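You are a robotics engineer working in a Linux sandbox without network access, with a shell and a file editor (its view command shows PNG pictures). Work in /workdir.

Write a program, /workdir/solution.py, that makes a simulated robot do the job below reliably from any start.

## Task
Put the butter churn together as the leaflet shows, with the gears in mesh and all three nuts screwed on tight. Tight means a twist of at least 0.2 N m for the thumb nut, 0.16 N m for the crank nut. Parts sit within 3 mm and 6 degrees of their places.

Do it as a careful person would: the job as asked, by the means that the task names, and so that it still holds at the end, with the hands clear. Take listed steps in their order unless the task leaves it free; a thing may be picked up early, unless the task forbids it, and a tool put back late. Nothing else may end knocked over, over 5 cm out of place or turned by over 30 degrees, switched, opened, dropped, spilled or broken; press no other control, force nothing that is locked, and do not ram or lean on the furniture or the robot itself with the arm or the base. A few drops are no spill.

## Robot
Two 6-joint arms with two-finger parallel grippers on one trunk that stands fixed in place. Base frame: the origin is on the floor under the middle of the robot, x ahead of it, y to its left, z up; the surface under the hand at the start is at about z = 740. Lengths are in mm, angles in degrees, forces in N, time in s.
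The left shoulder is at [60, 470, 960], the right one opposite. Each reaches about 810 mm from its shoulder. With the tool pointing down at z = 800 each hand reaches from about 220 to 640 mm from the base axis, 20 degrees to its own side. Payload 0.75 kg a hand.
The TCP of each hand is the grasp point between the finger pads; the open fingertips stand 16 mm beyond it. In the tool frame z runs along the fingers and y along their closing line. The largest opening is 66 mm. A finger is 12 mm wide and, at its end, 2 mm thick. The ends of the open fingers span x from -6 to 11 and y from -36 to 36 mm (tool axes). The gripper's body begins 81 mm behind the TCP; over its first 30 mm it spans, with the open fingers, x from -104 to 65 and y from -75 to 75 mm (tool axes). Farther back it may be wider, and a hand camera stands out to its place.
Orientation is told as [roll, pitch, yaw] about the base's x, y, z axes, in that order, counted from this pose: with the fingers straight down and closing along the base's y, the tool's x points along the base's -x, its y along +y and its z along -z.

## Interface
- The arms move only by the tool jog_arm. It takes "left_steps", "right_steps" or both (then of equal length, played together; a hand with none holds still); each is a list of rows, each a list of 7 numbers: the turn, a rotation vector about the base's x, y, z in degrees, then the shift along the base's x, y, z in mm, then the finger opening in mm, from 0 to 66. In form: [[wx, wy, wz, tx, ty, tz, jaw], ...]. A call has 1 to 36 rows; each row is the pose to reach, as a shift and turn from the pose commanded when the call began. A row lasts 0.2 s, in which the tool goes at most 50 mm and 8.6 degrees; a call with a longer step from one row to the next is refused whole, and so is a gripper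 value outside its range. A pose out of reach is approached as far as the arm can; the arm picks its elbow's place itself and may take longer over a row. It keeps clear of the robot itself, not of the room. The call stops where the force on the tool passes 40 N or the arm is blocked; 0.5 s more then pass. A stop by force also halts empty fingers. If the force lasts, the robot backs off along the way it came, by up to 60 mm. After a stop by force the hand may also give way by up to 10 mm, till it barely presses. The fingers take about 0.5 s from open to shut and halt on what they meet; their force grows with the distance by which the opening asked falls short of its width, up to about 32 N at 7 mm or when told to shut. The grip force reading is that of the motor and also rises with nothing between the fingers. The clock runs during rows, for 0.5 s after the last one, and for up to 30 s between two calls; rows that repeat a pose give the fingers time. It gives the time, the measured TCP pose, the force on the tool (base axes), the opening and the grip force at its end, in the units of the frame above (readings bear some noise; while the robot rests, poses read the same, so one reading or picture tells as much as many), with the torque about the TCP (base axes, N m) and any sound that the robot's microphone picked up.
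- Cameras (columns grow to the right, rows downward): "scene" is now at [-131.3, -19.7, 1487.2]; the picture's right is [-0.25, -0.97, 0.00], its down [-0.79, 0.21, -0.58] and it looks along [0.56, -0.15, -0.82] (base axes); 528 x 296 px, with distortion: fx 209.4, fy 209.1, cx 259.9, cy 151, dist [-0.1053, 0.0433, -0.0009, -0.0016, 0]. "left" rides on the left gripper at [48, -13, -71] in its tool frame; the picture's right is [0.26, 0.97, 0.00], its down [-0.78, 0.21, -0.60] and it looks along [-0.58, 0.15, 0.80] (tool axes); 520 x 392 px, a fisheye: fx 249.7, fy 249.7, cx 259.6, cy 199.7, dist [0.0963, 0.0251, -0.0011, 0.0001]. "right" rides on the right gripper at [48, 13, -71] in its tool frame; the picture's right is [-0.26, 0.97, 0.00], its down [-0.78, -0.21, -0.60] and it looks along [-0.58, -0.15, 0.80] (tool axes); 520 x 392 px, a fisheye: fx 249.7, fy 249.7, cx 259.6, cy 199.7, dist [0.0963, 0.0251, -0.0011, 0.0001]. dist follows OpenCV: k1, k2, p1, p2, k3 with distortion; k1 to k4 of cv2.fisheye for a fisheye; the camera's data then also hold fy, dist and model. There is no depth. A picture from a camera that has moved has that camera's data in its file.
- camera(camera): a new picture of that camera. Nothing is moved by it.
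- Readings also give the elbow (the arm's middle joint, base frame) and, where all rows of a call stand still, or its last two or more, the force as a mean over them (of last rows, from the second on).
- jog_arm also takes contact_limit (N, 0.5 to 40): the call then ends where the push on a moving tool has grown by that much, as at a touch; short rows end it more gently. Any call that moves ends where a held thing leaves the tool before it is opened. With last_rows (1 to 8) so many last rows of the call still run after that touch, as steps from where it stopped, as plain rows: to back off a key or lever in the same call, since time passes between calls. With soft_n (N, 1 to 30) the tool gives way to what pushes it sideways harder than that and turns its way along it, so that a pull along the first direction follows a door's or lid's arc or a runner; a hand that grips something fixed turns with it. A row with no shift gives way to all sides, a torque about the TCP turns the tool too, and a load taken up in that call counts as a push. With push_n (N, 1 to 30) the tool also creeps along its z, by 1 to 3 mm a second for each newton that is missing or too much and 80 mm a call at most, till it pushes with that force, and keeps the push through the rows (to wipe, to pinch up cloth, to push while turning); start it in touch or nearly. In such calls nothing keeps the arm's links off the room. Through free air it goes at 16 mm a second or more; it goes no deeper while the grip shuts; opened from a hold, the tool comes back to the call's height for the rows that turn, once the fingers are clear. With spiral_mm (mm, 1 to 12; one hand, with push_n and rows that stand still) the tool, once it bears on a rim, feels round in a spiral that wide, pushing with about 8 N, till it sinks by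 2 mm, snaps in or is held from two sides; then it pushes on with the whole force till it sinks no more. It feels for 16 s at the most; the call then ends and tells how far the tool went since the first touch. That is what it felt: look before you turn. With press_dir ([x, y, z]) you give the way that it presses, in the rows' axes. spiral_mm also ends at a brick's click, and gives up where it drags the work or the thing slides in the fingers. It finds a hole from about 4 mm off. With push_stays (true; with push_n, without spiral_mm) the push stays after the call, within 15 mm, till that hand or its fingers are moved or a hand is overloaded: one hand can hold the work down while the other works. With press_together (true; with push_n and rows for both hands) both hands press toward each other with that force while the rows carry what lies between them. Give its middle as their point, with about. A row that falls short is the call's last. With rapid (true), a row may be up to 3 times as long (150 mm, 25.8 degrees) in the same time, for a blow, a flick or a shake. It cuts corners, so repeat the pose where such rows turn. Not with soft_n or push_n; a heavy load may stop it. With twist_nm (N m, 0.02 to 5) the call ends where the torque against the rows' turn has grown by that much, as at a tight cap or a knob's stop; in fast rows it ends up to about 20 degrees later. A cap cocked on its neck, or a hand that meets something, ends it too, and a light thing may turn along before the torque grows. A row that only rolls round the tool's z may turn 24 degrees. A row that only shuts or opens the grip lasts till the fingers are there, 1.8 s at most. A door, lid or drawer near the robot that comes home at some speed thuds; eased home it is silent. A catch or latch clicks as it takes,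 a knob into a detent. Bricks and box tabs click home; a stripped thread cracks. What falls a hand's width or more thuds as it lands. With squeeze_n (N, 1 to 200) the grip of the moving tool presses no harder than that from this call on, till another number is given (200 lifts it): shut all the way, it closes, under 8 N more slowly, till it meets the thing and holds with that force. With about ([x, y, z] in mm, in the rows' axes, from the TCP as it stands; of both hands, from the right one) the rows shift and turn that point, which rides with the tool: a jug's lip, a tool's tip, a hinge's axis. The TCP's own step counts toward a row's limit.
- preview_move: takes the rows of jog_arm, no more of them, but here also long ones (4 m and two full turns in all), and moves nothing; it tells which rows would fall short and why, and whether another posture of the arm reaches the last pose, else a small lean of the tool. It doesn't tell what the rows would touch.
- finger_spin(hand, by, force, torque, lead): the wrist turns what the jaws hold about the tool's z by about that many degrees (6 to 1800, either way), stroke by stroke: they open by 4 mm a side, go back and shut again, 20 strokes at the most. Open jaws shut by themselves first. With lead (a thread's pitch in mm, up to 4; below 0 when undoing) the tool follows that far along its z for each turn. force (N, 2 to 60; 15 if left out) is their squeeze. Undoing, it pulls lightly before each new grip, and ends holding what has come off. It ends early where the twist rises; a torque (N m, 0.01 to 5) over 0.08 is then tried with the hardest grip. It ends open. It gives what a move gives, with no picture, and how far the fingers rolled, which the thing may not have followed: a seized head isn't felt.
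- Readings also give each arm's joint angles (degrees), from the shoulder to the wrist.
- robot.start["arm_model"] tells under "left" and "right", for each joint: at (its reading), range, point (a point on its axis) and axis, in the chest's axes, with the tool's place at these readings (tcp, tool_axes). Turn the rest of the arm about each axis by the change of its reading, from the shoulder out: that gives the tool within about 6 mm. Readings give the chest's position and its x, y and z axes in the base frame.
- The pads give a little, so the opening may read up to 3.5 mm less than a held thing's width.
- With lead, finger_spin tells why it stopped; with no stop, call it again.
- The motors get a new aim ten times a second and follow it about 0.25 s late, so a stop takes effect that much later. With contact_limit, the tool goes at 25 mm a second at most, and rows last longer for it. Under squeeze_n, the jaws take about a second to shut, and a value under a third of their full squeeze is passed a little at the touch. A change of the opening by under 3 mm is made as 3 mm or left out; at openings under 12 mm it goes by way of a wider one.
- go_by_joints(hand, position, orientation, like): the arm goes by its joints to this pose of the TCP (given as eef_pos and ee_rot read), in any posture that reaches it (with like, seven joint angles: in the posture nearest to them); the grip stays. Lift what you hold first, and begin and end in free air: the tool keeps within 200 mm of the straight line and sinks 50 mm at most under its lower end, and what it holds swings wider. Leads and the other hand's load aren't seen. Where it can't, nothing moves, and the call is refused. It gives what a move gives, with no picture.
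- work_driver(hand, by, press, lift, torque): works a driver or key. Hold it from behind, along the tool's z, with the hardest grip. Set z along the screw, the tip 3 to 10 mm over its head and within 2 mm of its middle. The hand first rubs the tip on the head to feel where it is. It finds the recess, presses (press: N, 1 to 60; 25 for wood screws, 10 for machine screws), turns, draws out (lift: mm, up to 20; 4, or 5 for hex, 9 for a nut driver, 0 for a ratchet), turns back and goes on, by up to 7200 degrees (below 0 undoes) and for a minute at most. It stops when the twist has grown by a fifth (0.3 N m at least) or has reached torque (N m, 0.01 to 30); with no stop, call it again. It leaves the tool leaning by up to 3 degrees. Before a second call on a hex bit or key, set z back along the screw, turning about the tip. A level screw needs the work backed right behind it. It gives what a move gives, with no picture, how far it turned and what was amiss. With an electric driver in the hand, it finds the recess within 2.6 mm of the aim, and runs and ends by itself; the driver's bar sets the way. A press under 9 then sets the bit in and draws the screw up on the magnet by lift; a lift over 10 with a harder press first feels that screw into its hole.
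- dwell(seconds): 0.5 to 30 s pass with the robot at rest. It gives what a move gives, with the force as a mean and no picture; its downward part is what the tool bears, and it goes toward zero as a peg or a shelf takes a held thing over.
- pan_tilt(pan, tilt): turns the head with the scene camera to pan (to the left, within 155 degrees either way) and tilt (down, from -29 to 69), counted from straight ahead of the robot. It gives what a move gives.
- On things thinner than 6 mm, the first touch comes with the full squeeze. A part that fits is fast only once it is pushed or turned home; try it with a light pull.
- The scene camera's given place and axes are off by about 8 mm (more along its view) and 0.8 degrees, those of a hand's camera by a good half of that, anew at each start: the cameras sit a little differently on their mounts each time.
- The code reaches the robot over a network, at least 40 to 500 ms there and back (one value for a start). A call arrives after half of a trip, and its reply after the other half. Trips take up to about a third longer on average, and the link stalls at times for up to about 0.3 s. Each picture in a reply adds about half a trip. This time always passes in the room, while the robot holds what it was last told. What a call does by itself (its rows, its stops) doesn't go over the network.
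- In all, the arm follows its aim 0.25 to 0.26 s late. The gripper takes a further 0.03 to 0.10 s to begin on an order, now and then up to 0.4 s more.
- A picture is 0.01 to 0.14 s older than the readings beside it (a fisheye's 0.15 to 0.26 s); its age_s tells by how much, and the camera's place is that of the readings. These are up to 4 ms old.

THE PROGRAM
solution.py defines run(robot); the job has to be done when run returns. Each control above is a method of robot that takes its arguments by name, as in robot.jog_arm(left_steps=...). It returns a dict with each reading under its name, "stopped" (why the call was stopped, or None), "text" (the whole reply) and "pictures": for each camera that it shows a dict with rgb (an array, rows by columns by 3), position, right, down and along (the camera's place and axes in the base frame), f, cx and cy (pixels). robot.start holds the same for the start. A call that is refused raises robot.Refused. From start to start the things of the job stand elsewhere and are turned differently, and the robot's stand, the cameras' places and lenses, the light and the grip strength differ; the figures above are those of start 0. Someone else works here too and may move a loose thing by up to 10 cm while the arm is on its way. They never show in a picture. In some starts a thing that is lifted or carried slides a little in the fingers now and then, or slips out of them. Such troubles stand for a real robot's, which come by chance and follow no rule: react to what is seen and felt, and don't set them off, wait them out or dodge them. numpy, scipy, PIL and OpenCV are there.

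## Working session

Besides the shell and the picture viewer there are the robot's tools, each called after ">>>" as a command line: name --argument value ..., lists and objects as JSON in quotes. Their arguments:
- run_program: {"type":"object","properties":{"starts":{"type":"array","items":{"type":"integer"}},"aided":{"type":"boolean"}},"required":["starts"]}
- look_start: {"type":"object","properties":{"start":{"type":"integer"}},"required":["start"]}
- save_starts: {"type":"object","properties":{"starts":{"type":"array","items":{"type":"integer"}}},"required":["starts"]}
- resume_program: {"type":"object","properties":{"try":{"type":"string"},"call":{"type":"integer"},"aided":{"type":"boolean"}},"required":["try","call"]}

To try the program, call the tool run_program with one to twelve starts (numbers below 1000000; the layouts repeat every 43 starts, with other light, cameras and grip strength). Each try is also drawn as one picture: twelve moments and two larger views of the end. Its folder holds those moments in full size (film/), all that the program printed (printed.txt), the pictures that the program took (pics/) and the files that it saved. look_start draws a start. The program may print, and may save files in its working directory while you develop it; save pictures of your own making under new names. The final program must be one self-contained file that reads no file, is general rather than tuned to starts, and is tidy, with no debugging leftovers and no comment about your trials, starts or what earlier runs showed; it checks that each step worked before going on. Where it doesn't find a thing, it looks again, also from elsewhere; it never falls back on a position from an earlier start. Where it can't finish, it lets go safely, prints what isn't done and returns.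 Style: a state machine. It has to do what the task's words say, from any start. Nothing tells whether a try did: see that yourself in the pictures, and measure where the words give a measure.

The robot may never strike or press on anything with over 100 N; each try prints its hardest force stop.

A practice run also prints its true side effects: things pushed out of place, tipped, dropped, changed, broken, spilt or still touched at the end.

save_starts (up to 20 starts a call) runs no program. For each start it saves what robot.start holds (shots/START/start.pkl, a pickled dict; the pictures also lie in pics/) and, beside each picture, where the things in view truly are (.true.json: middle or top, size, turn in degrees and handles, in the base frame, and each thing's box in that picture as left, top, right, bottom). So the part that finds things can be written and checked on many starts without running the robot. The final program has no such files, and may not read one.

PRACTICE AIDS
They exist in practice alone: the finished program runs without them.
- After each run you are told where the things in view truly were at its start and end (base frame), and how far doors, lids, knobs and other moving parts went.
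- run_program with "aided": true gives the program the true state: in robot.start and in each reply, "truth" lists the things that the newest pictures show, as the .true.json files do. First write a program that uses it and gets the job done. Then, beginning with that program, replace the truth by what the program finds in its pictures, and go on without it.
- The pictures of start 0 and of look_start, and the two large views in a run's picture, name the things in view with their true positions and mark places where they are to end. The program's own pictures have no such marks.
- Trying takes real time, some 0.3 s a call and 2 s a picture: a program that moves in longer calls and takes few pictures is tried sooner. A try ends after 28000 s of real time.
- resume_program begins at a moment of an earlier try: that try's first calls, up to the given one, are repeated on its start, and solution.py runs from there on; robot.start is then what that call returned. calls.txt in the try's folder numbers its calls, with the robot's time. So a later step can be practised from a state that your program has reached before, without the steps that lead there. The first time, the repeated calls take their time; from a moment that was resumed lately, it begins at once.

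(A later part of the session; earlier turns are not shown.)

```bash
cd /workdir; cat src/p4_arm.py
```

```text
# ---------------------------------------------------------------- arms

JOINTS = [0, 1, 3, 4, 5, 6]
FINE = [1, 3, 4]
DOWN = np.diag([-1.0, 1.0, -1.0])
PLAY = np.array([0.25, 0.8, 0.65, 0.2, 0.25, 0.42])
DROOP = np.array([0.0, 0.00115, 0.0012, 0.0, 0.0, 0.0])
REACH = 588.0
OPEN = 66.0


class Trouble(Exception):
    """A step did not work."""


class Chain:
    """An arm's kinematics."""

    def __init__(self, model, chest):
        self.rest = np.array(model['at'])[JOINTS]
        self.limits = np.array(model['range'])[JOINTS]
        self.points = np.array(model['point'])[JOINTS] + chest
        self.axes = unit(np.array(model['axis'])[JOINTS])
        self.tool = pose(np.array(model['tcp']) + chest, Rotation.from_matrix(np.array(model['tool_axes']).T).as_matrix())
        self.shoulder, self.sense = self.points[1], np.sign(self.axes[0, 2])
        self.hand = norm(self.tool[:3, 3] - self.points[4])

    def forward(self, joints):
        """The tool's pose, and a point and the direction of each joint's axis."""
        T, points, axes = np.eye(4), np.zeros((6, 3)), np.zeros((6, 3))
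        for k, angle in enumerate(joints - self.rest):
            points[k], axes[k] = apply(T, self.points[k]), T[:3, :3] @ self.axes[k]
            R = turn(self.axes[k] * angle)
            T = T @ pose(self.points[k] - R @ self.points[k], R)
        return T @ self.tool, points, axes

    def slopes(self, joints, point=(0, 0, 0)):
        """The tool's pose, and how a point of the tool shifts and turns with each joint."""
        T, points, axes = self.forward(joints)
        return T, np.r_[np.radians(np.cross(axes, apply(T, point) - points)).T, axes.T]

    def load(self, joints):
        """The moment of the arm's own weight about each joint, in units of the hand's weight."""
        T, points, axes = self.forward(joints)
        masses = [(1, 0.6, (points[1] + points[2]) / 2), (2, 0.6, points[3]), (5, 1.0, (points[4] + T[:3, 3]) / 2)]
        return sum(-mass * np.cross(axes, place - points)[:, 2] * (np.arange(6) <= link) for link, mass, place in masses)

    def wrist(self, T):
        return T[:3, 3] - self.hand * T[:3, 2]

    def inverse(self, goal, joints=None):
        if joints is None:
            heading = bearing(self.wrist(goal) - self.shoulder)
            joints = np.array([self.sense * heading, 30, 80, 0, 60, self.sense * wrap(heading - yaw_of(goal @ pose(axes=DOWN)))])
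        for _ in range(30):
            T, J = self.slopes(joints)
            error = np.r_[goal[:3, 3] - T[:3, 3], turn_of(goal[:3, :3] @ T[:3, :3].T)]
            if np.abs(error).max() < 2e-3:
                break
            step = np.linalg.solve(J.T @ J + 1e-5 * np.eye(6), J.T @ error)
            joints = joints + step / max(1, np.abs(step).max() / 20)
        return joints


class Arm:
    """One arm with its camera. Poses are true ones: the readings put right by the calibration."""

    def __init__(self, robot, side):
        self.robot, self.side, start = robot, side, robot.start
        self.chain = Chain(start['arm_model'][side], np.array(start['chest position']))
        self.errors = np.zeros(8)
        self.take(start)
        self.aimed, self.sure, self.trail, self.jaw = self.joints, False, np.zeros(6), OPEN
        self.told_mount = inv(self.chain.forward(self.joints)[0]) @ Picture(start['pictures'][side]).told
        self.mount, self.mounts, self.fingers = self.told_mount, [], {}

    def take(self, reply):
        self.reply = reply
        read = {name: reply[f'{self.side}_{name}'] for name in ('eef_pos', 'ee_rot', 'joint angles', 'opening', 'ft_force')}
        axes = Rotation.from_euler('xyz', read['ee_rot'], degrees=True).as_matrix() @ DOWN
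        self.joints = self.chain.inverse(pose(read['eef_pos'], axes), np.array(read['joint angles'])[JOINTS])
        self.opening, self.force = read['opening'], np.array(read['ft_force'])
        self.twist = float(axes[:, 2] @ reply[self.side + '_ft_torque'])

    def bent(self, joints, errors=None):
        """The links' true angles at these readings: each has an offset, and two give under the arm's weight."""
        errors = self.errors if errors is None else errors
        return joints + errors[:6] + np.r_[0, errors[6:], 0, 0, 0] * (self.chain.load(joints) - (0, 800, 350, 0, 0, 0)) / 1000

    @property
    def pose(self):
        return self.chain.forward(self.bent(self.joints))[0]

    def joints_for(self, goal, near=None):
        angles = self.chain.inverse(goal, None if near is None else near + self.errors[:6])
        return 2 * angles - self.errors[:6] - self.bent(angles - self.errors[:6])

    def stretch(self, goal):
        return norm(self.chain.wrist(goal) - self.chain.shoulder)

    def axes(self, place, lean=0.0, roll=0.0):
        """Fingers down and leaning away from the shoulder; without roll the camera is on the shoulder's side."""
        heading = bearing(np.asarray(place) - self.chain.shoulder)
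        return turn((0, 0, heading)) @ turn((0, -lean, 0)) @ turn((0, 0, roll)) @ DOWN

    # -- motion

    @property
    def slack(self):
        """How far each joint's aim lies beyond the one that would just hold it."""
        return self.aimed - self.aim(self.joints, 0)

    def aim(self, joints, slack):
        """The angles to command, so that the soft joints come to rest at these readings."""
        return joints - DROOP * self.chain.load(joints) - self.trail + slack

    def rows_for(self, aims):
        origin = self.chain.forward(self.aimed)[0]
        poses = [self.chain.forward(aim)[0] for aim in aims]
        return [[*map(float, turn_of(T[:3, :3] @ origin[:3, :3].T)), *map(float, (T - origin)[:3, 3]), self.jaw] for T in poses]

    def taken_up(self, slack, change, share=1.0):
        """The slack that each joint needs to make its change."""
        way = np.sign(change)
        return np.where(way == 0, slack, way * np.maximum(share * PLAY, np.minimum(way * slack, PLAY)))

    def account(self, reply, aim):
        self.take(reply)
        if 'out of reach' in reply['text'] or 'would meet the robot' in reply['text']:
            reply['stopped'] = reply['stopped'] or 'out of reach'
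        self.aimed = self.joints if reply['stopped'] else aim
        self.sure &= not reply['stopped']
        return reply

    def anchor(self):
        """In free air: commands a whole pose, so that the aim is known exactly."""
        aim = self.aim(self.joints, 0)
        T = self.chain.forward(aim)[0]
        angles = Rotation.from_matrix(T[:3, :3] @ DOWN).as_euler('xyz', degrees=True)
        self.sure = True
        self.account(self.robot.go_by_joints(hand=self.side, position=T[:3, 3].tolist(), orientation=angles.tolist()), aim)

    def line(self, goal, pace=25.0, count=None):
        """Joint readings and slacks along a straight way to the goal, eased at both ends."""
        start, end = self.pose, self.joints_for(goal)
        end[5] = wrap(end[5])
        swing = turn_of(goal[:3, :3] @ start[:3, :3].T)
        length = max(norm(goal[:3, 3] - start[:3, 3]), 5 * norm(swing), 5 * abs(end[5] - self.joints[5]))
        count = count or int(np.ceil(1.2 * length / pace + 0.5))
        path, slacks, joints, slack = [], [], self.joints, self.slack
        shares = np.arange(1, count + 1) / count
        shares = shares - 0.2 * np.sin(2 * np.pi * shares) / (2 * np.pi)
        for share in shares:
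            joints = self.joints_for(pose(start[:3, 3] + share * (goal - start)[:3, 3], turn(share * swing) @ start[:3, :3]), joints)
            path.append(joints)
        path = np.array(path)
        path[:, 5] += shares * 360 * np.round((end[5] - path[-1, 5]) / 360)
        for change in np.diff(np.vstack([self.joints, path]), axis=0):
            slack = self.taken_up(slack, change * (np.abs(change) > 0.05))
            slacks.append(slack)
        return path, np.array(slacks)

    def play(self, path, slacks, hold=1, **options):
        aims = [self.aim(joints, slack) for joints, slack in zip(path, slacks)]
        return self.account(self.robot.jog_arm(**{self.side + '_steps': self.rows_for(aims + aims[-1:] * hold)}, **options), aims[-1])

    def travel(self, goal, pace=25.0, jaw=None):
        """Goes straight to a pose through free air, and learns how the joints trail their aims."""
        if self.stretch(goal) > REACH + 10:
            raise Trouble(f'the {self.side} hand cannot reach {np.round(goal[:3, 3])}')
        self.jaw = self.jaw if jaw is None else float(jaw)
        while True:
            before, (path, slacks) = self.joints, self.line(goal, pace)
            count = len(path) if len(path) <= 33 else min(33, int(len(path) * 0.6))
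            reply = self.play(path[:count], slacks[:count], hold=2)
            if reply['stopped']:
                raise Trouble(f'the {self.side} arm was stopped: {reply["stopped"]}')
            slack, moved = self.slack, np.abs(self.joints - before) > 1.5
            self.trail += np.where(moved, 0.6 * (slacks[count - 1] - slack), np.clip(slack, -PLAY, PLAY) - slack)
            if count == len(path):
                return

    def miss(self, goal, point):
        T = self.pose
        return np.r_[apply(goal, point) - apply(T, point), turn_of(goal[:3, :3] @ T[:3, :3].T)]

    def settle(self, goal, point=(0, 0, 0), within=(0.8, 1.5, 1.2), tries=8):
        """Creeps to a pose till a point of the tool is within (sideways, up or down, degrees) of its place."""
        rested = np.zeros(6, bool)
        for _ in range(tries):
            error = self.miss(goal, point)
            roll = error[3:] @ self.pose[:3, 2]
            if norm(error[3:] - roll * self.pose[:3, 2]) > within[2] or norm(error[:2]) > 3 + within[0]:
                change = self.joints_for(goal, self.joints) - self.joints
            elif abs(error[2]) > within[1] or norm(error[:2]) > within[0] or abs(roll) > within[2]:
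                change = self.change_for(error[:3], point) + np.r_[np.zeros(5), roll * self.chain.sense]
                change *= (1, abs(error[2]) > within[1], 1, 1, 1, abs(roll) > within[2] / 2)
            else:
                return True
            moving = np.abs(change) > 0.1
            slack = np.where(moving, self.taken_up(self.slack, change, 0.75), self.slack * rested)
            self.shift(change * moving, slack)
            rested = ~moving
        return False

    def shift(self, change, slack, **options):
        """A small move of the joints, which ends with this slack."""
        count = int(np.abs(change + slack - self.slack).sum() / 4) + 1
        shares = np.arange(1, count + 1)[:, None] / count
        return self.play(self.joints + shares * change, self.slack + shares * (slack - self.slack), **options)

    def relax(self):
        """Stops pressing on whatever the hand touches."""
        self.shift(np.zeros(6), np.zeros(6))

    def change_for(self, shift, point):
        """Changes of the shoulder and wrist joints that shift a point of the tool."""
        change = np.zeros(6)
        change[FINE] = np.linalg.solve(self.chain.slopes(self.bent(self.joints), point)[1][:3, FINE], shift)
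        return change

    def dip(self, shift, point):
        """Lowers a point of the tool from the shoulder, steering it with the wrist."""
        change = self.change_for(shift, point)
        slack = self.taken_up(self.slack, change * (np.abs(change) > 0.1), 0.75)
        shares = np.linspace(0, 1, 6)[1:, None] ** np.array([1, 1, 1, 0.01, 0.01, 1])
        return self.play(self.joints + shares * change, self.slack + shares * (slack - self.slack))

    def peck(self, shift, point, roll=0.0, lift=3.4):
        """Lifts off from the shoulder, and comes down again with the aim shifted."""
        change = self.change_for(shift, point) + np.r_[np.zeros(5), roll]
        path = [self.joints + share * change - np.r_[0, height * lift, 0, 0, 0, 0]
                for share, height in zip((0, 0, 0.5) + (1,) * 7, (0.5, 1, 1, 1, 1, 0.8, 0.6, 0.4, 0.2, 0))]
        return self.play(path, [self.slack] * len(path))

    def roll(self, angle, pace=20.0, **options):
        """Turns the tool about its own axis, clockwise as seen from behind."""
        T, count = self.chain.forward(self.aimed)[0], int(np.ceil(abs(angle) / pace))
        rows = [[*map(float, T[:3, 2] * angle * (k + 1) / count), 0.0, 0.0, 0.0, self.jaw] for k in range(count)]
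        aim = self.chain.inverse(T @ upright(0, 0, 0, angle), self.aimed + np.r_[np.zeros(5), angle * self.chain.sense])
        return self.account(self.robot.jog_arm(**{self.side + '_steps': rows + rows[-1:]}, **options), aim)

    def grip(self, opening, **options):
        self.jaw = float(np.clip(opening, 0, OPEN))
        self.play([self.joints], [self.slack], hold=2, **options)
        return self.opening

    # -- camera

    def finger_model(self):
        opening = round(self.opening, 1)
        if opening not in self.fingers:
            self.fingers[opening] = finger_shape(opening)
        return self.fingers[opening]

    def snap(self, gauge=False):
        picture = Picture(self.robot.camera(camera=self.side)['pictures'][self.side])
        if gauge:
            self.gauge_mount(picture)
        picture.mask(self.finger_model(), inv(self.mount))
        picture.joints, picture.tool = self.joints, self.pose
        picture.camera = picture.tool @ self.mount
        return picture

    def gauge_mount(self, picture):
        """Finds how the camera sits on the hand, from the outline of the fingers."""
        fingers, told = self.finger_model(), inv(self.told_mount)
        doubt = carry_over(self.told_mount) @ spread(3.5, 3.5, 5, 0.25, 0.25, 0.25) @ carry_over(self.told_mount).T
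        start, _ = hunt(picture, fingers, black, told, doubt, edges=0.3)
        fit = Fit(picture, fingers, start, told, doubt, contour=True)
        self.mounts.append((fit.support, step_of(told @ inv(fit.pose))))
        best = max(support for support, _ in self.mounts)
        self.mount = self.told_mount @ nudge(np.median([step for support, step in self.mounts if support > best - 0.1], axis=0))


ARM_DOUBT = spread(0.6, 0.6, 0.6, 0.15, 0.15, 0.15)


def calibrate(arms, sightings, marks):
    """Finds the arms' joint errors and the frame's places that best explain all sightings of the frame.

    A sighting is (arm, joints, fit, index of the frame's place); a mark is (x, y, yaw) of such a place.
    """
    deviation = np.r_[np.tile([3.0] * 6 + [1.0] * 2, len(arms)), np.tile([200.0, 200, 60], len(marks))]
    expected = np.r_[np.zeros(8 * len(arms)), np.ravel(marks)]
    state = np.r_[np.ravel([arm.errors for arm in arms]), np.ravel(marks)]
    for _ in range(6):
        weights, pull = np.diag(deviation ** -2), (expected - state) / deviation ** 2
        for arm, joints, fit, mark in sightings:
            index = np.r_[8 * arms.index(arm) + np.arange(8), 8 * len(arms) + 3 * mark + np.arange(3)]

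            def misfit(values):
                camera = arm.chain.forward(arm.bent(joints, values[:8]))[0] @ arm.mount
                return step_of(inv(camera @ fit.pose) @ upright(values[8], values[9], TABLE, values[10]))
            error = misfit(state[index])
            J = np.array([misfit(state[index] + step) - error for step in 0.01 * np.eye(11)]).T / 0.01
            lever = carry_over(inv(fit.pose))
            trust = np.linalg.inv(np.linalg.inv(fit.weights + 1e-4 * np.eye(6)) + lever @ ARM_DOUBT @ lever.T)
            fit.misfit = float(error @ trust @ error)
            trust = trust / np.sqrt(1 + fit.misfit / 20)
            weights[np.ix_(index, index)] += J.T @ trust @ J
            pull[index] -= J.T @ trust @ error
        state = state + np.linalg.solve(weights, pull)
    for k, arm in enumerate(arms):
        arm.errors = state[8 * k:8 * k + 8]
    return state[8 * len(arms):].reshape(-1, 3)
```

```bash
cd /workdir/dev; cat x1.py x2.py x2b.py
```

```text
RESTING = spread(8, 8, 0.3, 0.2, 0.2, 5)
class Job:
    def __init__(self, robot):
        self.robot = robot
        self.left, self.right = Arm(robot, 'left'), Arm(robot, 'right')
        self.parts = churn_parts()
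        self.sightings, self.marks = [], []
        self.shots = []

    def snap(self, arm, gauge=False):
        p = arm.snap(gauge)
        self.shots.append(dict(n=self.robot.n, side=arm.side, joints=arm.joints, camera=p.camera, tool=p.tool, mount=arm.mount, opening=arm.opening, fits=[], truth=self.robot.truth))
        return p

    def measure(self, picture, part, expected, doubt, camera=ARM_DOUBT, search=True, screens=()):
        T = inv(picture.camera) @ expected
        lever = carry_over(inv(T))
        doubt = doubt + lever @ camera @ lever.T
        screens = [(s.shape, inv(picture.camera) @ s.pose) for s in screens]
        start = hunt(picture, part.shape, part.colour, T, doubt, screens)[0] if search else T
        fit = Fit(picture, part.shape, start, T, doubt, screens)
        self.shots[-1]['fits'].append((part.name, T, plain(fit)))
        return fit

    def over(self, arm, place, offset, lean=0, roll=0):
        while True:
            axes = arm.axes(place, lean, roll)
            T = pose(place - axes @ np.array(offset, float), axes)
            if arm.stretch(T) < REACH - 6: return T
            lean += 1

    def study_frame(self, arm, offset, lean, roll, wide, gauge=False):
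        frame = self.parts['frame']
        arm.travel(self.over(arm, apply(frame.pose, (0, 0, 50)), offset, lean, roll), 40)
        p = self.snap(arm, gauge)
        fit = self.measure(p, frame, frame.pose, RESTING, spread(*[wide * 3] * 3, *[wide] * 3))
        print(self.robot.n, arm.side, 'frame', round(fit.support, 2), fit.count, brief(p.camera @ fit.pose), 'mount', arm.mounts[-1])
        if fit.support > 0.5:
            self.sightings.append((arm, p.joints, fit, len(self.marks) - 1))
            self.marks = list(calibrate([self.left, self.right], self.sightings, self.marks))
            frame.pose = upright(*self.marks[-1][:2], TABLE, self.marks[-1][2])

    def park(self, arm):
        s = 1 if arm.side == 'left' else -1
        place = np.array([330, s * 380, 1010.])
        arm.travel(pose(place, arm.axes(place, 0, -s * 20)), 40, OPEN)

    def both(self, goals, pace=12):
        arms = (self.left, self.right)
        count = max(len(a.line(g, pace)[0]) for a, g in zip(arms, goals))
        lines = [a.line(g, count=count) for a, g in zip(arms, goals)]
        aims = [[a.aim(*row) for row in zip(*l)] for a, l in zip(arms, lines)]
        reply = self.robot.jog_arm(**{a.side + '_steps': a.rows_for(m) for a, m in zip(arms, aims)})
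        for a, m in zip(arms, aims): a.account(reply, m[-1])
        return reply

    def setup(self):
        frame = self.parts['frame']
        for name, part in self.parts.items(): part.pose = true_pose(self.robot.truth, name)
        self.marks = [np.array([*frame.pose[:2, 3], yaw_of(frame.pose)])]
        for arm in (self.left, self.right): self.park(arm)
        for arm, s in ((self.left, 1), (self.right, -1)):
            self.study_frame(arm, (-50, 0, 230), 10, 0, 4, True)
            self.study_frame(arm, (-20, 0, 200), 35, s * 25, 2, True)
            self.study_frame(arm, (-30, 0, 170), 30, -s * 20, 1.5, True)
            self.park(arm)
        print(self.left.errors, self.right.errors, self.marks, [round(s[2].misfit) for s in self.sightings], told(self.robot.truth, 'frame'))

    def drag(self):
        frame = self.parts['frame']; arms = (self.left, self.right)
        grips = []
        for arm, s in zip(arms, (1, -1)):
            G = self.over(arm, apply(frame.pose, (POST[0], s * POST[1], 80)), (2, 0, 6), 35)
            arm.travel(G @ pose((0, 0, -80)), 40, 46)
            p = self.snap(arm); fit = self.measure(p, frame, frame.pose, spread(2, 2, .3, .2, .2, 1), spread(2, 2, 2, .6, .6, .6))
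            seen = p.camera @ fit.pose
            print('pre', fit.support, brief(seen), brief(frame.pose))
            G = seen @ inv(frame.pose) @ G
            arm.travel(G, 15); print(arm.miss(G, (0, 0, 0))); arm.settle(G, within=(1, 1.5, 1.5)); print(self.robot.n, arm.miss(G, (0, 0, 0)))
            self.snap(arm)
        for arm in arms:
            print('grip', arm.grip(0), arm.reply[arm.side + '_grasp_force'], arm.force)
            grips.append(inv(frame.pose) @ arm.pose)
        y0 = frame.pose[1, 3]
        for T in (upright(450, y0, TABLE), upright(380, y0, TABLE), upright(298, y0, TABLE), upright(298, -45, TABLE)):
            r = self.both([T @ g for g in grips])
            print(self.robot.n, r['stopped'], extra(r), [(a.force, a.miss(T @ g, (0, 0, 0))) for a, g in zip(arms, grips)], told(self.robot.truth, 'frame'))
        frame.pose = T
        for arm in arms:
            self.snap(arm); arm.grip(46)
        for arm in arms:
            arm.travel(arm.pose @ pose((0, 0, -70)), 20); arm.travel(shifted(arm.pose, (0, 0, 70)), 30); self.park(arm)
        self.marks.append(np.array([305, -45, 0.]))
        for arm, s in ((self.left, 1), (self.right, -1)):
            self.study_frame(arm, (-30, 0, 190), 0, 0, 1.5, True)
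            self.study_frame(arm, (-20, 0, 170), 5, s * 70, 1)
            self.study_frame(arm, (-20, 0, 170), 5, -s * 70, 1)
            self.study_frame(arm, (-20, 0, 170), 25, 0, 1)
            self.park(arm)
        print(self.left.errors, self.right.errors, self.marks, [round(s[2].misfit) for s in self.sightings], told(self.robot.truth, 'frame'))
PINCH = np.array([3.0, 0, 9.0])
class Job(Job):
    def look(self, arm, part, doubt=None, screens=(), picture=None):
        p = picture or self.snap(arm)
        fit = self.measure(p, part, part.pose, spread(2, 2, .5, .3, .3, 2) if doubt is None else doubt, spread(1, 1, 1, .3, .3, .3), screens=screens)
        seen = p.camera @ fit.pose
        print(self.robot.n, 'look', part.name, round(fit.support, 2), fit.count, brief(seen), 'moved', step_of(inv(part.pose) @ seen), told(self.robot.truth, part.name))
        part.pose = seen
        return p

    def look_held(self, arm, part, picture=None, screens=(), k=1.0):
        p = picture or self.snap(arm)
        about = apply(inv(part.held), PINCH)
        fit = self.measure(p, part, p.tool @ part.held, spread(*[1.2 * k] * 3, *[3 * k] * 3, about=about), np.eye(6) * 1e-4, screens=screens)
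        held = arm.mount @ fit.pose
        print(self.robot.n, 'held', part.name, round(fit.support, 2), fit.count, 'change', step_of(inv(part.held) @ held), brief(p.tool @ held), 'open', arm.opening, told(self.robot.truth, part.name))
        part.held = held
        return p

    def pick(self, arm, part, point, axes, opening, lift=30, hover=60, **grip):
        def grasp(): return pose(apply(part.pose, point) - axes @ PINCH, axes)
        arm.travel(grasp() @ pose((0, 0, -hover)), 35, opening)
        self.look(arm, part, spread(5, 5, .5, .3, .3, 4))
        arm.travel(grasp() @ pose((0, 0, -25)), 20)
        self.look(arm, part)
        arm.travel(grasp() @ pose((0, 0, -5)), 10); print(arm.miss(grasp(), PINCH))
        n = self.robot.n; arm.settle(grasp(), PINCH, (.6, .8, 1)); print('settled', self.robot.n - n, arm.miss(grasp(), PINCH))
        print('grip', arm.grip(0, **grip), arm.reply[arm.side + '_grasp_force'], arm.miss(grasp(), PINCH), extra(arm.reply))
        part.held = inv(arm.pose) @ part.pose
        arm.travel(shifted(arm.pose, (0, 0, lift)), 12)
        self.look_held(arm, part)

    def carry(self, arm, part, T, pace=25): arm.travel(T @ inv(part.held), pace)

    def hover(self, arm, part, T, point=(0, 0, 0), within=(.3, 1, .8)):
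        n = self.robot.n; arm.settle(T @ inv(part.held), apply(part.held, point), within)
        print('hover', self.robot.n - n, arm.miss(T @ inv(part.held), apply(part.held, point)))

    def lower(self, arm, part, seat, point=(0, 0, 0), until=-3.0, stride=2.0, most=6.0):
        key = apply(part.held, point); lead = stride; goal = seat @ inv(part.held)
        height = -arm.miss(goal, key)[2]
        for _ in range(40):
            arm.step(shifted(goal, (0, 0, height - lead)), key, np.array([.3, .3, .5, 1, 1, 1]))
            m = arm.miss(goal, key); gain, height = height + m[2], -m[2]
            print('   lower', self.robot.n, lead, m, arm.force, extra(arm.reply), told(self.robot.truth, part.name))
            if height < until: break
            if gain < 0.35 * stride:
                if lead >= most: break
                lead += stride
            else: lead = max(stride, lead - gain)
        return height

    def release(self, arm, part, opening, back=50):
        part.pose = arm.pose @ part.held; T = arm.pose
        arm.relax()
        arm.grip(opening); print('released', arm.miss(T, PINCH), told(self.robot.truth, part.name))
        arm.travel(arm.pose @ pose((0, 0, -back)), 15)

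    def jar(self):
        arm, jar, frame = self.left, self.parts['jar'], self.parts['frame']
        h = bearing(jar.pose[:3, 3] - arm.chain.shoulder)
        jar.pose = upright(*jar.pose[:3, 3], h)
        axes = turn((0, 0, h)) @ turn((0, -22, 0)) @ DOWN
        arm.travel(self.over(arm, apply(jar.pose, (0, 0, 200)), (0, 0, 0), 22), 40)
        self.pick(arm, jar, (0, -48.6, 80), axes, 26, lift=42, hover=70)
        h = bearing(frame.pose[:3, 3] - arm.chain.shoulder)
        seat = lambda x, z: upright(*apply(frame.pose, (x, 0, PLATE + z)), h)
        self.carry(arm, jar, upright(440, jar.pose[1, 3], 792, h + 15))
        self.carry(arm, jar, seat(100, 40))
        p = self.look_held(arm, jar); self.look(arm, frame, picture=p)
        self.carry(arm, jar, seat(0, 25), 15)
        p = self.look_held(arm, jar, k=.5); self.look(arm, frame, picture=p)
        self.carry(arm, jar, seat(0, 10), 10); self.hover(arm, jar, seat(0, 8))
        p = self.look_held(arm, jar, k=.3); self.look(arm, frame, picture=p)
        self.lower(arm, jar, seat(0, 0))
        self.look_held(arm, jar, k=.3)
        self.release(arm, jar, 24, 60)
        p = self.look(arm, jar); self.look(arm, frame, picture=p); print(step_of(inv(frame.pose) @ jar.pose))

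    def paddle(self):
        arm, paddle, frame = self.left, self.parts['paddle'], self.parts['frame']
        arm.travel(shifted(arm.pose, (0, 0, 60)), 30)
        h = bearing(paddle.pose[:3, 3] - arm.chain.shoulder); y0 = yaw_of(paddle.pose) - h
        axes = turn((0, 0, h)) @ turn((0, -12, 0)) @ DOWN
        self.pick(arm, paddle, (0, 0, 112), axes, 36, lift=40, hover=70)
        h = bearing(frame.pose[:3, 3] - arm.chain.shoulder)
        seat = lambda z: upright(*apply(frame.pose, (0, 0, PLATE + 4 + z)), h + y0)
        self.carry(arm, paddle, upright(400, 150, 865, h + y0 + 20))
        self.carry(arm, paddle, seat(108))
        p = self.look_held(arm, paddle); self.look(arm, frame, picture=p)
        self.carry(arm, paddle, seat(25), 15)
        p = self.look_held(arm, paddle, k=.5); self.look(arm, frame, picture=p)
        self.hover(arm, paddle, seat(18))
        self.lower(arm, paddle, seat(0), until=-6)
        self.look_held(arm, paddle, k=.3)
        self.release(arm, paddle, 36, 60)
        p = self.look(arm, paddle, spread(1, 1, 1, 4, 4, 4)); self.look(arm, frame, picture=p); print(step_of(inv(frame.pose) @ paddle.pose))
class Job(Job):
    def transit(self, arm, part, T, floor, pace=25):
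        now = arm.pose @ part.held
        if now[2, 3] < floor - 5: self.carry(arm, part, shifted(now, (0, 0, floor - now[2, 3])), pace)
        self.carry(arm, part, shifted(T, (0, 0, max(floor - T[2, 3], 0))), pace)

    def paddle(self):
        arm, paddle, frame = self.left, self.parts['paddle'], self.parts['frame']
        arm.travel(shifted(arm.pose, (0, 0, 60)), 30)
        h = bearing(paddle.pose[:3, 3] - arm.chain.shoulder); y0 = yaw_of(paddle.pose) - h
        axes = turn((0, 0, h)) @ turn((0, -20, 0)) @ DOWN
        self.pick(arm, paddle, (0, 0, 112), axes, 36, lift=40, hover=70)
        h = bearing(frame.pose[:3, 3] - arm.chain.shoulder)
        seat = lambda z: upright(*apply(frame.pose, (0, 0, PLATE + 4 + z)), h + y0)
        self.transit(arm, paddle, seat(108), 885)
        p = self.look_held(arm, paddle); self.look(arm, frame, picture=p)
        self.carry(arm, paddle, seat(25), 15)
        p = self.look_held(arm, paddle, k=.5); self.look(arm, frame, picture=p)
        self.hover(arm, paddle, seat(18), within=(.6, 2, 1.5))
        self.lower(arm, paddle, seat(0), until=-6)
        self.look_held(arm, paddle, k=.3)
        self.release(arm, paddle, 36, 60)
        p = self.look(arm, paddle, spread(1, 1, 1, 4, 4, 4)); self.look(arm, frame, picture=p); print(step_of(inv(frame.pose) @ paddle.pose))
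```

```bash
cd /workdir/dev; cat x5.py x6.py x7.py hooks.py main1.py mk.py show.py lib.py
```

```text
class Job(Job):
    def insert(self, arm, part, seat, entry, mouth, watch, depth=3.0, tries=20, lead=12, rolls=False):
        """seat(): final pose; entry: height over the seat at which it meets."""
        def miss(): return arm.miss(seat() @ inv(part.held), apply(part.held, mouth))
        self.carry(arm, part, shifted(seat(), (0, 0, entry + lead)), 15)
        watch()
        goal = shifted(seat(), (0, 0, entry + 6)) @ inv(part.held)
        arm.settle(goal, apply(part.held, mouth), (1.5, 2.5, 1.2), 4)
        watch()
        m = miss(); print('  hover', self.robot.n, m)
        arm.dip(m[:3] + (0, 0, entry - depth - 3), apply(part.held, mouth))
        for k in range(tries):
            m = miss(); print('  peck', k, self.robot.n, m, 'depth', round(entry + m[2], 1), arm.force, extra(arm.reply), told(self.robot.truth, part.name))
            if entry + m[2] > depth: return True
            if k % 3 == 0: watch(); m = miss()
            arm.peck(np.r_[0.7 * m[:2], -1.0 * (k < 4)], apply(part.held, mouth), (-m[5] + rolls * (0, 0, 3, -3, 6, -6)[k % 6]) * arm.chain.sense)
        raise Trouble('not in')

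    def push_home(self, arm, part, seat, mouth, over=5):
        goal = seat @ inv(part.held); key = apply(part.held, mouth)
        m = arm.miss(goal, key)
        if m[2] < -14:
            path, slacks = arm.line(shifted(arm.pose, (0, 0, m[2] + 6)), 6); arm.play(path, slacks)
            print('  slide', arm.miss(goal, key), arm.force, extra(arm.reply))
        for k in range(3):
            m = arm.miss(goal, key); arm.dip(np.r_[0, 0, min(m[2], 0) - over / 2], key); m2 = arm.miss(goal, key)
            print('  home', self.robot.n, m2, arm.force, extra(arm.reply), told(self.robot.truth, part.name))
            if m2[2] - m[2] < 0.5: break

    def lid(self):
        arm, lid, frame, paddle = self.left, self.parts['lid'], self.parts['frame'], self.parts['paddle']
        arm.travel(shifted(arm.pose, (0, 0, 40)), 30)
        h = bearing(lid.pose[:3, 3] - arm.chain.shoulder); lid.pose = upright(*lid.pose[:3, 3], h)
        axes = turn((0, 0, h)) @ turn((0, -12, 0)) @ DOWN
        arm.travel(pose(apply(lid.pose, (0, 0, 200)), axes), 40)
        self.pick(arm, lid, (0, 0, 21), axes, 44, lift=40, hover=70)
        h = bearing(frame.pose[:3, 3] - arm.chain.shoulder)
        def seat(): return upright(*apply(paddle.pose, (0, 0, 141))[:2], paddle.pose[2, 3] + 86.6, h)
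        def watch():
            p = self.look_held(arm, lid, k=.5); lid.pose = p.tool @ lid.held
            self.look(arm, paddle, spread(1, 1, 1, .7, .7, 2), picture=p, screens=[lid]); self.look(arm, frame, picture=p, screens=[lid])
        self.transit(arm, lid, shifted(seat(), (0, 0, 75)), 900)
        self.insert(arm, lid, seat, 54.4, (0, 0, 0), watch, depth=3)
        self.snap(arm)
        self.push_home(arm, lid, seat(), (0, 0, 0))
        self.look_held(arm, lid, k=.3)
        self.release(arm, lid, 40, 60)
        p = self.look(arm, lid); self.look(arm, frame, picture=p); print(step_of(inv(frame.pose) @ lid.pose))
class Job(Job):
    def bridge(self):
        self.left.travel(shifted(self.left.pose, (0, 0, 50)), 30); self.park(self.left)
        arm, bridge, frame, paddle = self.right, self.parts['bridge'], self.parts['frame'], self.parts['paddle']
        axes = bridge.pose[:3, :3] @ turn((0, -10, 0)) @ DOWN
        arm.travel(pose(apply(bridge.pose, (-22, 0, 200)), axes), 40)
        self.pick(arm, bridge, (-24, 0, 8.5), axes, 36, lift=40, hover=70)
        def seat(): return frame.pose @ pose((0, 0, POST_TOP))
        def watch():
            p = self.look_held(arm, bridge, k=.5); bridge.pose = p.tool @ bridge.held
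            self.look(arm, frame, picture=p, screens=[bridge, self.parts['lid']]); self.look(arm, paddle, spread(1, 1, 1, .7, .7, 2), picture=p, screens=[bridge, self.parts['lid']])
        self.transit(arm, bridge, shifted(seat(), (0, 0, 45)), 915)
        watch()
        self.carry(arm, bridge, shifted(seat(), (0, 0, 34)), 10); self.hover(arm, bridge, shifted(seat(), (0, 0, 32)), within=(1, 2, 1))
        watch()
        self.insert(arm, bridge, seat, 15.5, (22, 0, 0), watch, depth=3, lead=7)
        self.snap(arm)
        self.push_home(arm, bridge, seat(), (22, 0, 0))
        self.look_held(arm, bridge, k=.5)
        self.release(arm, bridge, 34, 60)
        p = self.look(arm, bridge); self.look(arm, frame, picture=p, screens=[bridge, self.parts['lid']]); print(step_of(inv(frame.pose) @ bridge.pose))

    def nut_on(self, name, side):
        arm, nut, bridge, frame = self.right, self.parts[name], self.parts['bridge'], self.parts['frame']
        arm.travel(shifted(arm.pose, (0, 0, 40)), 30); j = arm.joints; arm.anchor(); print('anchor', arm.joints - j, arm.slack, extra(arm.reply))
        h = bearing(nut.pose[:3, 3] - arm.chain.shoulder); nut.pose = upright(*nut.pose[:3, 3], h)
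        axes = turn((0, 0, h)) @ DOWN
        arm.travel(pose(apply(nut.pose, (0, 0, 150)), axes), 40)
        PINCH[0] = 0
        self.pick(arm, nut, (0, 0, 10), axes, 44, lift=30, hover=70)
        h = bearing(apply(frame.pose, (22, side * 64, 0)) - arm.chain.shoulder)
        def seat(): return upright(*apply(bridge.pose, (POST[0], side * POST[1], BRIDGE)), h)
        def watch():
            p = self.look_held(arm, nut, k=.5); nut.pose = p.tool @ nut.held
            self.look(arm, frame, picture=p, screens=[bridge, self.parts['lid'], nut]); self.look(arm, bridge, picture=p, screens=[nut]); print('stud', apply(frame.pose, (POST[0], side * POST[1], STUD_TOP)), apply(bridge.pose, (POST[0], side * POST[1], 15.5)))
        self.transit(arm, nut, shifted(seat(), (0, 0, 30)), 930); watch()
        try: self.insert(arm, nut, seat, 7.8, (0, 0, 0), watch, depth=2, tries=1)
        except Trouble: pass
        watch()

    def nut1(self): self.nut_on('second thumb nut', -1)

    def spin(self):
        arm = self.right
        for k in range(4):
            r = self.robot.finger_spin(hand='right', by=720, force=15, torque=0.3, lead=1.25); arm.take(r); arm.slack = np.zeros(6)
            print(self.robot.n, extra(r), brief(arm.pose), arm.opening, told(self.robot.truth, 'first thumb nut'))
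            self.snap(arm); print(told(self.robot.truth, 'first thumb nut'))
class Job(Job):
    def screw(self, arm, nut, travel, lift, opening, tight):
        centre = (arm.pose @ nut.held)[:3, 3]; turned = 0
        def say(t): print(self.robot.n, t, 'j5', round(arm.joints[5], 1), 'slack', arm.slack, 'twist', round(arm.twist, 3), 'tip', apply(arm.pose, (0, 0, 16.2)), 'tilt', round(180 - tilt_of(arm.pose), 1), 'open', arm.opening, [e[:60] for e in extra(arm.reply)], [t[1:3] for t in told(self.robot.truth, nut.name) if norm(t[0] - centre[:2]) < 20], round(turned))
        def centred(within):
            goal = upright(*centre[:2], centre[2] - min(1.25 * turned / 360, travel) + lift + 16.2, yaw_of(arm.pose @ pose(axes=DOWN))) @ pose(axes=DOWN)
            if not arm.settle(goal, PINCH, within, 8): print('unsettled', arm.miss(goal, PINCH))
        def regrip(j5):
            arm.relax(); arm.grip(opening); centred((2, 2.5, 3))
            arm.roll(j5 - arm.joints[5], 23); centred((1.0, 1.5, 1.5))
            arm.grip(0); say('shut')
            if arm.opening < 20: raise Trouble('no nut')
        for k in range(14):
            j = arm.joints[5]; left = travel * 288 - 150 - turned
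            r = arm.roll(min(160 - j, left), 16, twist_nm=0.15) if left > 20 else arm.roll(min(160 - j, 170), 5, twist_nm=0.12)
            turned += arm.joints[5] - j; say('fwd')
            if r['stopped']: break
            if arm.joints[5] > 140: regrip(-160)
        if arm.joints[5] > 130: regrip(100)
        for k in range(12):
            arm.roll(2.0); say('tight2')
            if abs(arm.twist) > tight: break
        arm.relax(); arm.grip(opening); say('open')
        arm.travel(shifted(arm.pose, (0, 0, 50)), 15); nut.pose = upright(*centre[:2], centre[2] - travel)
        self.look(arm, nut); arm.anchor()

    def spin1(self): PINCH[0] = 0; self.screw(self.right, self.parts['second thumb nut'], 7.1, 5.5, 40, 0.45)
    def nut2(self): self.nut_on('first thumb nut', 1)
    def spin2(self): PINCH[0] = 0; self.screw(self.right, self.parts['first thumb nut'], 7.1, 5.5, 40, 0.45)

    def under(self, part): return [self.parts[n] for n in ('bridge', 'lid')] + [part]

    def small(self):
        PINCH[0] = 3
        arm, gear, bridge, paddle = self.right, self.parts['small gear'], self.parts['bridge'], self.parts['paddle']
        arm.travel(self.over(arm, apply(paddle.pose, (0, 0, 141)), (0, 0, 45), 0), 30)
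        p = self.look(arm, bridge); self.look(arm, paddle, spread(1, 1, 1, .5, .5, 6), picture=p, screens=[bridge, self.parts['lid']])
        h = bearing(gear.pose[:3, 3] - arm.chain.shoulder); axes = turn((0, 0, h)) @ DOWN
        arm.travel(pose(apply(gear.pose, (0, 0, 180)), axes), 40)
        self.pick(arm, gear, (0, 0, 17.5), axes, 36, lift=30, hover=70)
        h2 = bearing(paddle.pose[:3, 3] - arm.chain.shoulder); natural = yaw_of(gear.pose) + h2 - h
        def seat(): return upright(*apply(paddle.pose, (0, 0, 141))[:2], bridge.pose[2, 3] + BRIDGE, natural + wrap(yaw_of(paddle.pose) - natural, 90))
        def watch():
            p = self.look_held(arm, gear, k=.5); gear.pose = p.tool @ gear.held
            self.look(arm, bridge, picture=p, screens=[gear]); self.look(arm, paddle, spread(1, 1, 1, .3, .3, 1), picture=p, screens=self.under(gear))
        self.transit(arm, gear, shifted(seat(), (0, 0, 45)), 935); watch()
        self.insert(arm, gear, seat, 18.5, (0, 0, 0), watch, depth=3, rolls=True)
        self.push_home(arm, gear, seat(), (0, 0, 0)); self.look_held(arm, gear, k=.5)
        self.release(arm, gear, 34, 40)
        p = self.look(arm, gear); self.look(arm, bridge, picture=p, screens=[gear]); print(step_of(inv(bridge.pose) @ gear.pose))

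    def large(self):
        arm, gear, bridge, small = self.right, self.parts['large gear'], self.parts['bridge'], self.parts['small gear']
        arm.travel(shifted(arm.pose, (0, 0, 30)))
        h = bearing(gear.pose[:3, 3] - arm.chain.shoulder); axes = turn((0, 0, h)) @ DOWN
        arm.travel(pose(apply(gear.pose, (0, 0, 190)), axes), 40)
        self.pick(arm, gear, (0, 0, 19), axes, 40, lift=30, hover=70)
        h2 = bearing(apply(bridge.pose, (*PIN, 0)) - arm.chain.shoulder); natural = yaw_of(gear.pose) + h2 - h
        def seat():
            place = apply(bridge.pose, (*PIN, BRIDGE)); line = bearing(small.pose[:3, 3] - place)
            a = wrap(yaw_of(small.pose) - line, 30)
            return upright(*place, natural + wrap(line - a * 12 / 30 - natural, 12))
        def watch():
            p = self.look_held(arm, gear, k=.5); gear.pose = p.tool @ gear.held
            self.look(arm, bridge, picture=p, screens=[gear, small])
        self.transit(arm, gear, shifted(seat(), (0, 0, 55)), 935); watch()
        self.insert(arm, gear, seat, 36.2, (0, 0, 0), watch, depth=3)
        self.push_home(arm, gear, seat(), (0, 0, 0)); self.look_held(arm, gear, k=.5)
        self.release(arm, gear, 38, 40)
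        p = self.look(arm, gear); self.look(arm, bridge, picture=p, screens=[gear, small]); self.look(arm, small, picture=p, screens=[gear]); print(step_of(inv(bridge.pose) @ gear.pose))

    def crank(self):
        arm, crank, gear, bridge = self.right, self.parts['crank'], self.parts['large gear'], self.parts['bridge']
        arm.travel(shifted(arm.pose, (0, 0, 30)))
        y = yaw_of(crank.pose); axes = turn((0, 0, y)) @ DOWN
        arm.travel(pose(apply(crank.pose, (0, 0, 210)), axes), 40)
        self.pick(arm, crank, (0, 0, 8), axes, 46, lift=30, hover=70)
        natural = bearing(gear.pose[:3, 3] - arm.chain.shoulder)
        def seat(): return upright(*apply(gear.pose, (0, 0, 20.7)), natural + wrap(yaw_of(gear.pose) - natural, 90))
        def watch():
            p = self.look_held(arm, crank, k=.5); crank.pose = p.tool @ crank.held
            self.look(arm, gear, picture=p, screens=[crank])
        self.transit(arm, crank, shifted(seat(), (0, 0, 35)), 935); watch()
        self.insert(arm, crank, seat, 6.7, (0, 0, 0), watch, depth=3, rolls=True)
        self.push_home(arm, crank, seat(), (0, 0, 0)); self.look_held(arm, crank, k=.5)
        self.release(arm, crank, 44, 50)
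        p = self.look(arm, crank); self.look(arm, gear, picture=p, screens=[crank]); print(step_of(inv(gear.pose) @ crank.pose))

    def nut3(self):
        arm, nut, gear, bridge, crank = self.right, self.parts['crank nut'], self.parts['large gear'], self.parts['bridge'], self.parts['crank']
        PINCH[0] = 0
        arm.travel(shifted(arm.pose, (0, 0, 30)))
        h = bearing(nut.pose[:3, 3] - arm.chain.shoulder); nut.pose = upright(*nut.pose[:3, 3], h); axes = turn((0, 0, h)) @ DOWN
        arm.travel(pose(apply(nut.pose, (0, 0, 220)), axes), 40)
        self.pick(arm, nut, (0, 0, 13), axes, 42, lift=30, hover=70)
        h = bearing(gear.pose[:3, 3] - arm.chain.shoulder)
        def seat(): return upright(*apply(gear.pose, (0, 0, 27.4)), h)
        def watch():
            p = self.look_held(arm, nut, k=.5); nut.pose = p.tool @ nut.held
            self.look(arm, gear, picture=p, screens=[crank, nut]); self.look(arm, crank, picture=p, screens=[nut]); self.look(arm, bridge, picture=p, screens=[crank, nut, gear]); print(apply(gear.pose, (0, 0, 36)), apply(bridge.pose, (*PIN, PIN_TOP)))
        self.transit(arm, nut, shifted(seat(), (0, 0, 35)), 950); watch()
        try: self.insert(arm, nut, seat, 8.8, (0, 0, 0), watch, depth=2, tries=2)
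        except Trouble: pass

    def spin3(self): PINCH[0] = 0; self.screw(self.right, self.parts['crank nut'], 3, 8.5, 34, 0.4)
# ---------------------------------------------------------------- dev hooks
import pickle, time, traceback, base64, zlib, os
np.set_printoptions(suppress=True, linewidth=200, precision=2)
class Tap:
    """logs every call"""
    def __init__(s, robot, n=0):
        s.r = robot; s.start = robot.start; s.n = n; s.log = []; s.Refused = robot.Refused; s.truth = robot.start.get('truth'); s.time = robot.start.get('time_s')
    def __getattr__(s, name):
        if name.startswith('__') or name == 'r': raise AttributeError(name)
        def call(**kw):
            s.n += 1
            rep = getattr(s.r, name)(**kw)
            s.log.append(dict(n=s.n, name=name, kw=kw, rep={k: v for k, v in rep.items() if k != 'pictures'}))
            if rep.get('truth'): s.truth = rep['truth']
            s.time = rep.get('time_s', s.time)
            return rep
        return call
    def __getstate__(s): return dict(n=s.n)
    def __setstate__(s, d): s.__dict__.update(d)
TRUE = {'frame': ('churn frame', (0.66, 0), 90), 'bridge': ('churn bridge', (-10, 0), 90), 'large gear': ('large gear', (0, 0), 90), 'small gear': ('small gear', (0, 0), 90),
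        'first thumb nut': ('thumb nut', (0, 0), 0), 'second thumb nut': ('thumb nut', (0, 0), 0), 'crank nut': ('crank nut', (0, 0), 0), 'crank': ('crank', (3, 0), 0),
        'lid': ('churn lid', (0, 0), 0), 'jar': ('churn jar', (0, 0), 0), 'paddle': ('churn paddle', (0, 0), 0)}
def true_items(truth, name):
    return [t for t in (truth or []) if t['name'] == TRUE[name][0]]
def true_pose(truth, name, near=None):
    L = true_items(truth, name)
    if not L: return None
    t = L[-1] if name.startswith('second') else L[0]
    if near is not None: t = min(L, key=lambda t: norm(np.array(t['centre']) - near))
    _, c, dy = TRUE[name]
    return upright(t['centre'][0], t['centre'][1], t['foot_top_z'][0], t['yaw'] + dy) @ pose((-c[0], -c[1], 0))
def brief(T): return f'({T[0,3]:.1f},{T[1,3]:.1f},{T[2,3]:.1f} yaw {yaw_of(T):.1f} tilt {tilt_of(T):.1f})'
def told(truth, name): return [(t['centre'][:2], t['foot_top_z'], t['yaw'], t['tilt']) for t in true_items(truth, name)]
def extra(r): return [l for l in r['text'].split('\n') if not l.startswith(('left_', 'right_', 'chest', 'head', 'time', 'left joints', 'right joints', 'stops so far'))]
def plain(x):
    if isinstance(x, Fit): return {k: v for k, v in x.__dict__.items() if k not in ('picture', 'points', 'directions', 'random')}
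    return x
def dump_state(job):
    arms = {a.side: dict(errors=a.errors, mount=a.mount, mounts=a.mounts, aimed=a.aimed, sure=a.sure, trail=a.trail, jaw=a.jaw, told_mount=a.told_mount, chain=a.chain.__dict__, joints=a.joints, opening=a.opening) for a in (job.left, job.right)}
    keep = {k: v for k, v in job.__dict__.items() if k in getattr(job, 'SAVED', ())}
    return dict(n=job.robot.n, arms=arms, parts={k: {a: b for a, b in p.__dict__.items() if a not in ('shape', 'colour')} for k, p in job.parts.items()}, keep=keep,
                sightings=[(a.side, j, dict(pose=f.pose, weights=f.weights), m) for a, j, f, m in job.sightings], marks=job.marks)
def load_state(job, d):
    for side, v in d['arms'].items():
        a = getattr(job, side)
        for k, x in v.items():
            if k == 'chain': a.chain.__dict__.update(x)
            elif k == 'slack': a.aimed = v['joints']; a.sure = False
            else: setattr(a, k, x)
    for k, v in d['parts'].items(): job.parts[k].__dict__.update(v)
    job.__dict__.update(d['keep']); job.marks = d['marks']; job.sightings = []
    for side, j, f, m in d['sightings']:
        g = Fit.__new__(Fit); g.__dict__.update(f); job.sightings.append((getattr(job, side), j, g, m))
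    job.robot.n = d['n']
def run(robot):
    import sys; sys.stdout = open('out.txt', 'w', buffering=1)
    tap = Tap(robot); states = {}
    saved = pickle.loads(zlib.decompress(base64.b64decode(RESUME))) if RESUME else None
    if saved: tap.start = saved['start']
    job = Job(tap)
    try:
        if saved: load_state(job, saved)
        for name in STEPS:
            t = time.time(); getattr(job, name)(); states[name] = dump_state(job)
            print('==', name, 'done at call', job.robot.n, 'time', job.robot.time, 'real', round(time.time() - t))
    except Exception:
        traceback.print_exc(file=__import__('sys').stdout)
    pickle.dump(dict(log=job.robot.log, shots=job.shots, states=states, start=tap.start), open('log.pkl', 'wb'))
# usage: mk.py "files" "steps" [run:state]
import sys, glob, pickle, base64, zlib, numpy as np
files=sorted(glob.glob('/workdir/src/p[1-4]*.py'))+['/workdir/dev/hooks.py']+['/workdir/dev/'+f+'.py' for f in sys.argv[1].split()]+['/workdir/dev/main1.py']
s='\n\n'.join(open(f).read() for f in files)
res=''
if len(sys.argv)>3:
    run,st=sys.argv[3].split(':'); L=pickle.load(open(f'/workdir/runs/{run}/log.pkl','rb')); d=L['states'][st]
    start=L['start']
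    if 'pictures' not in start:
        start['pictures']=pickle.load(open('/workdir/shots/0/start.pkl','rb'))['pictures']
    for p in start['pictures'].values(): p['rgb']=np.zeros((4,4,3),np.uint8)
    d['start']=start
    res=base64.b64encode(zlib.compress(pickle.dumps(d))).decode(); print('resume',run,'at call',d['n'])
s+=f'\nSTEPS={sys.argv[2].split()!r}\nRESUME={res!r}\n'
compile(s,'solution.py','exec'); open('/workdir/solution.py','w').write(s)
# usage: show.py run cols size [zoom] calls...
from lib import *
import glob
_files={}
def load_pic(run,n,side=None):
    if run not in _files:
        calls=[e['n'] for e in load_log(run)['log'] if e['name']=='camera']
        fs=sorted(glob.glob(f'/workdir/runs/{run}/pics/*.json'),key=lambda f:int(os.path.basename(f).split('_')[0]))
        fs=[f[:-5] for f in fs if not f.endswith('.true.json')]
        _files[run]=dict(zip(calls,fs[-len(calls):]))
    f=_files[run][n]
    d=json.load(open(f+'.json')); d['rgb']=np.array(Image.open(f+'.png').convert('RGB')); return Picture(d)
def load_log(run): return pickle.load(open(f'/workdir/runs/{run}/log.pkl','rb'))
if __name__=='__main__':
    run,cols,size=sys.argv[1],int(sys.argv[2]),int(sys.argv[3]); L=load_log(run); S={s['n']:s for s in L['shots']}; ims=[]
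    args=sys.argv[4:]
    if len(args)==1 and '-' in args[0]:
        a,b=args[0].split('-'); z=''.join(c for c in b if c.isalpha()); b=b.rstrip('zrZ'); args=[f'{n}{z}' for n in S if int(a)<=n<=int(b)]
    for a in args:
        n=int(a.rstrip('zrZ')); s=S[n]; p=load_pic(run,n,s['side']); F=[f for _,_,f in s['fits'] if 'pixels' in f]
        items=[]
        if 'r' not in a:
            for f in F:
                good=(f['strength']>5)&(np.abs(f['offsets'])<.9); items+=[(f['pixels'][good],'magenta'),(f['pixels'][~good],'yellow')]
        if 'z' in a.lower():
            if F and 'z' in a: uv=F[0]['pixels']; m=(uv.min(0)+uv.max(0))/2; h=np.ptp(uv,axis=0).max()/2+15
            else: m=p.project(apply(inv(s['mount']),(0,0,20))); h=100
            im=draw(p,items,int(np.ceil(size/2/h)),(*(m-h),*(m+h))).resize((size,size),Image.LANCZOS)
        else: im=draw(p,items,2).resize((size,size*392//520),Image.LANCZOS)
        ImageDraw.Draw(im).text((3,3),str(n),fill='red'); ims.append(im)
    grid(ims,cols)
# dev: loads the source modules into one namespace
import glob, pickle, os, sys, json
for _f in sorted(glob.glob('/workdir/src/p[1-4]*.py')): exec(compile(open(_f).read(), _f, 'exec'))
from PIL import Image, ImageDraw
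np.set_printoptions(suppress=True, linewidth=200, precision=2)
def draw(pic, items, sc=2, box=None):
    im = Image.fromarray(pic.rgb).resize((pic.size[0]*sc, pic.size[1]*sc), Image.BICUBIC); d = ImageDraw.Draw(im)
    for uv, col in items:
        for u, v in (uv+.5)*sc-.5: d.rectangle((u-.5, v-.5, u+.5, v+.5), fill=col)
    if box is not None: im = im.crop([int(x*sc) for x in box])
    return im.rotate(180)
def grid(ims, cols, out='/workdir/pics/m.png'):
    w = max(i.width for i in ims); h = max(i.height for i in ims)
    W = Image.new('RGB', (w*cols, h*((len(ims)+cols-1)//cols)))
    for k, i in enumerate(ims): W.paste(i, (w*(k % cols), h*(k//cols)))
    W.save(out)
def zoom(pic, uv, size=390, col='magenta', pad=12):
    m = (uv.min(0)+uv.max(0))/2; h = np.ptp(uv, axis=0).max()/2+pad; sc = int(np.ceil(size/2/h))
    return draw(pic, [(uv, col)] if col else [], sc, (*(m-h), *(m+h))).resize((size, size), Image.LANCZOS)
class Fake:
    def __init__(s, start): s.start = start
```

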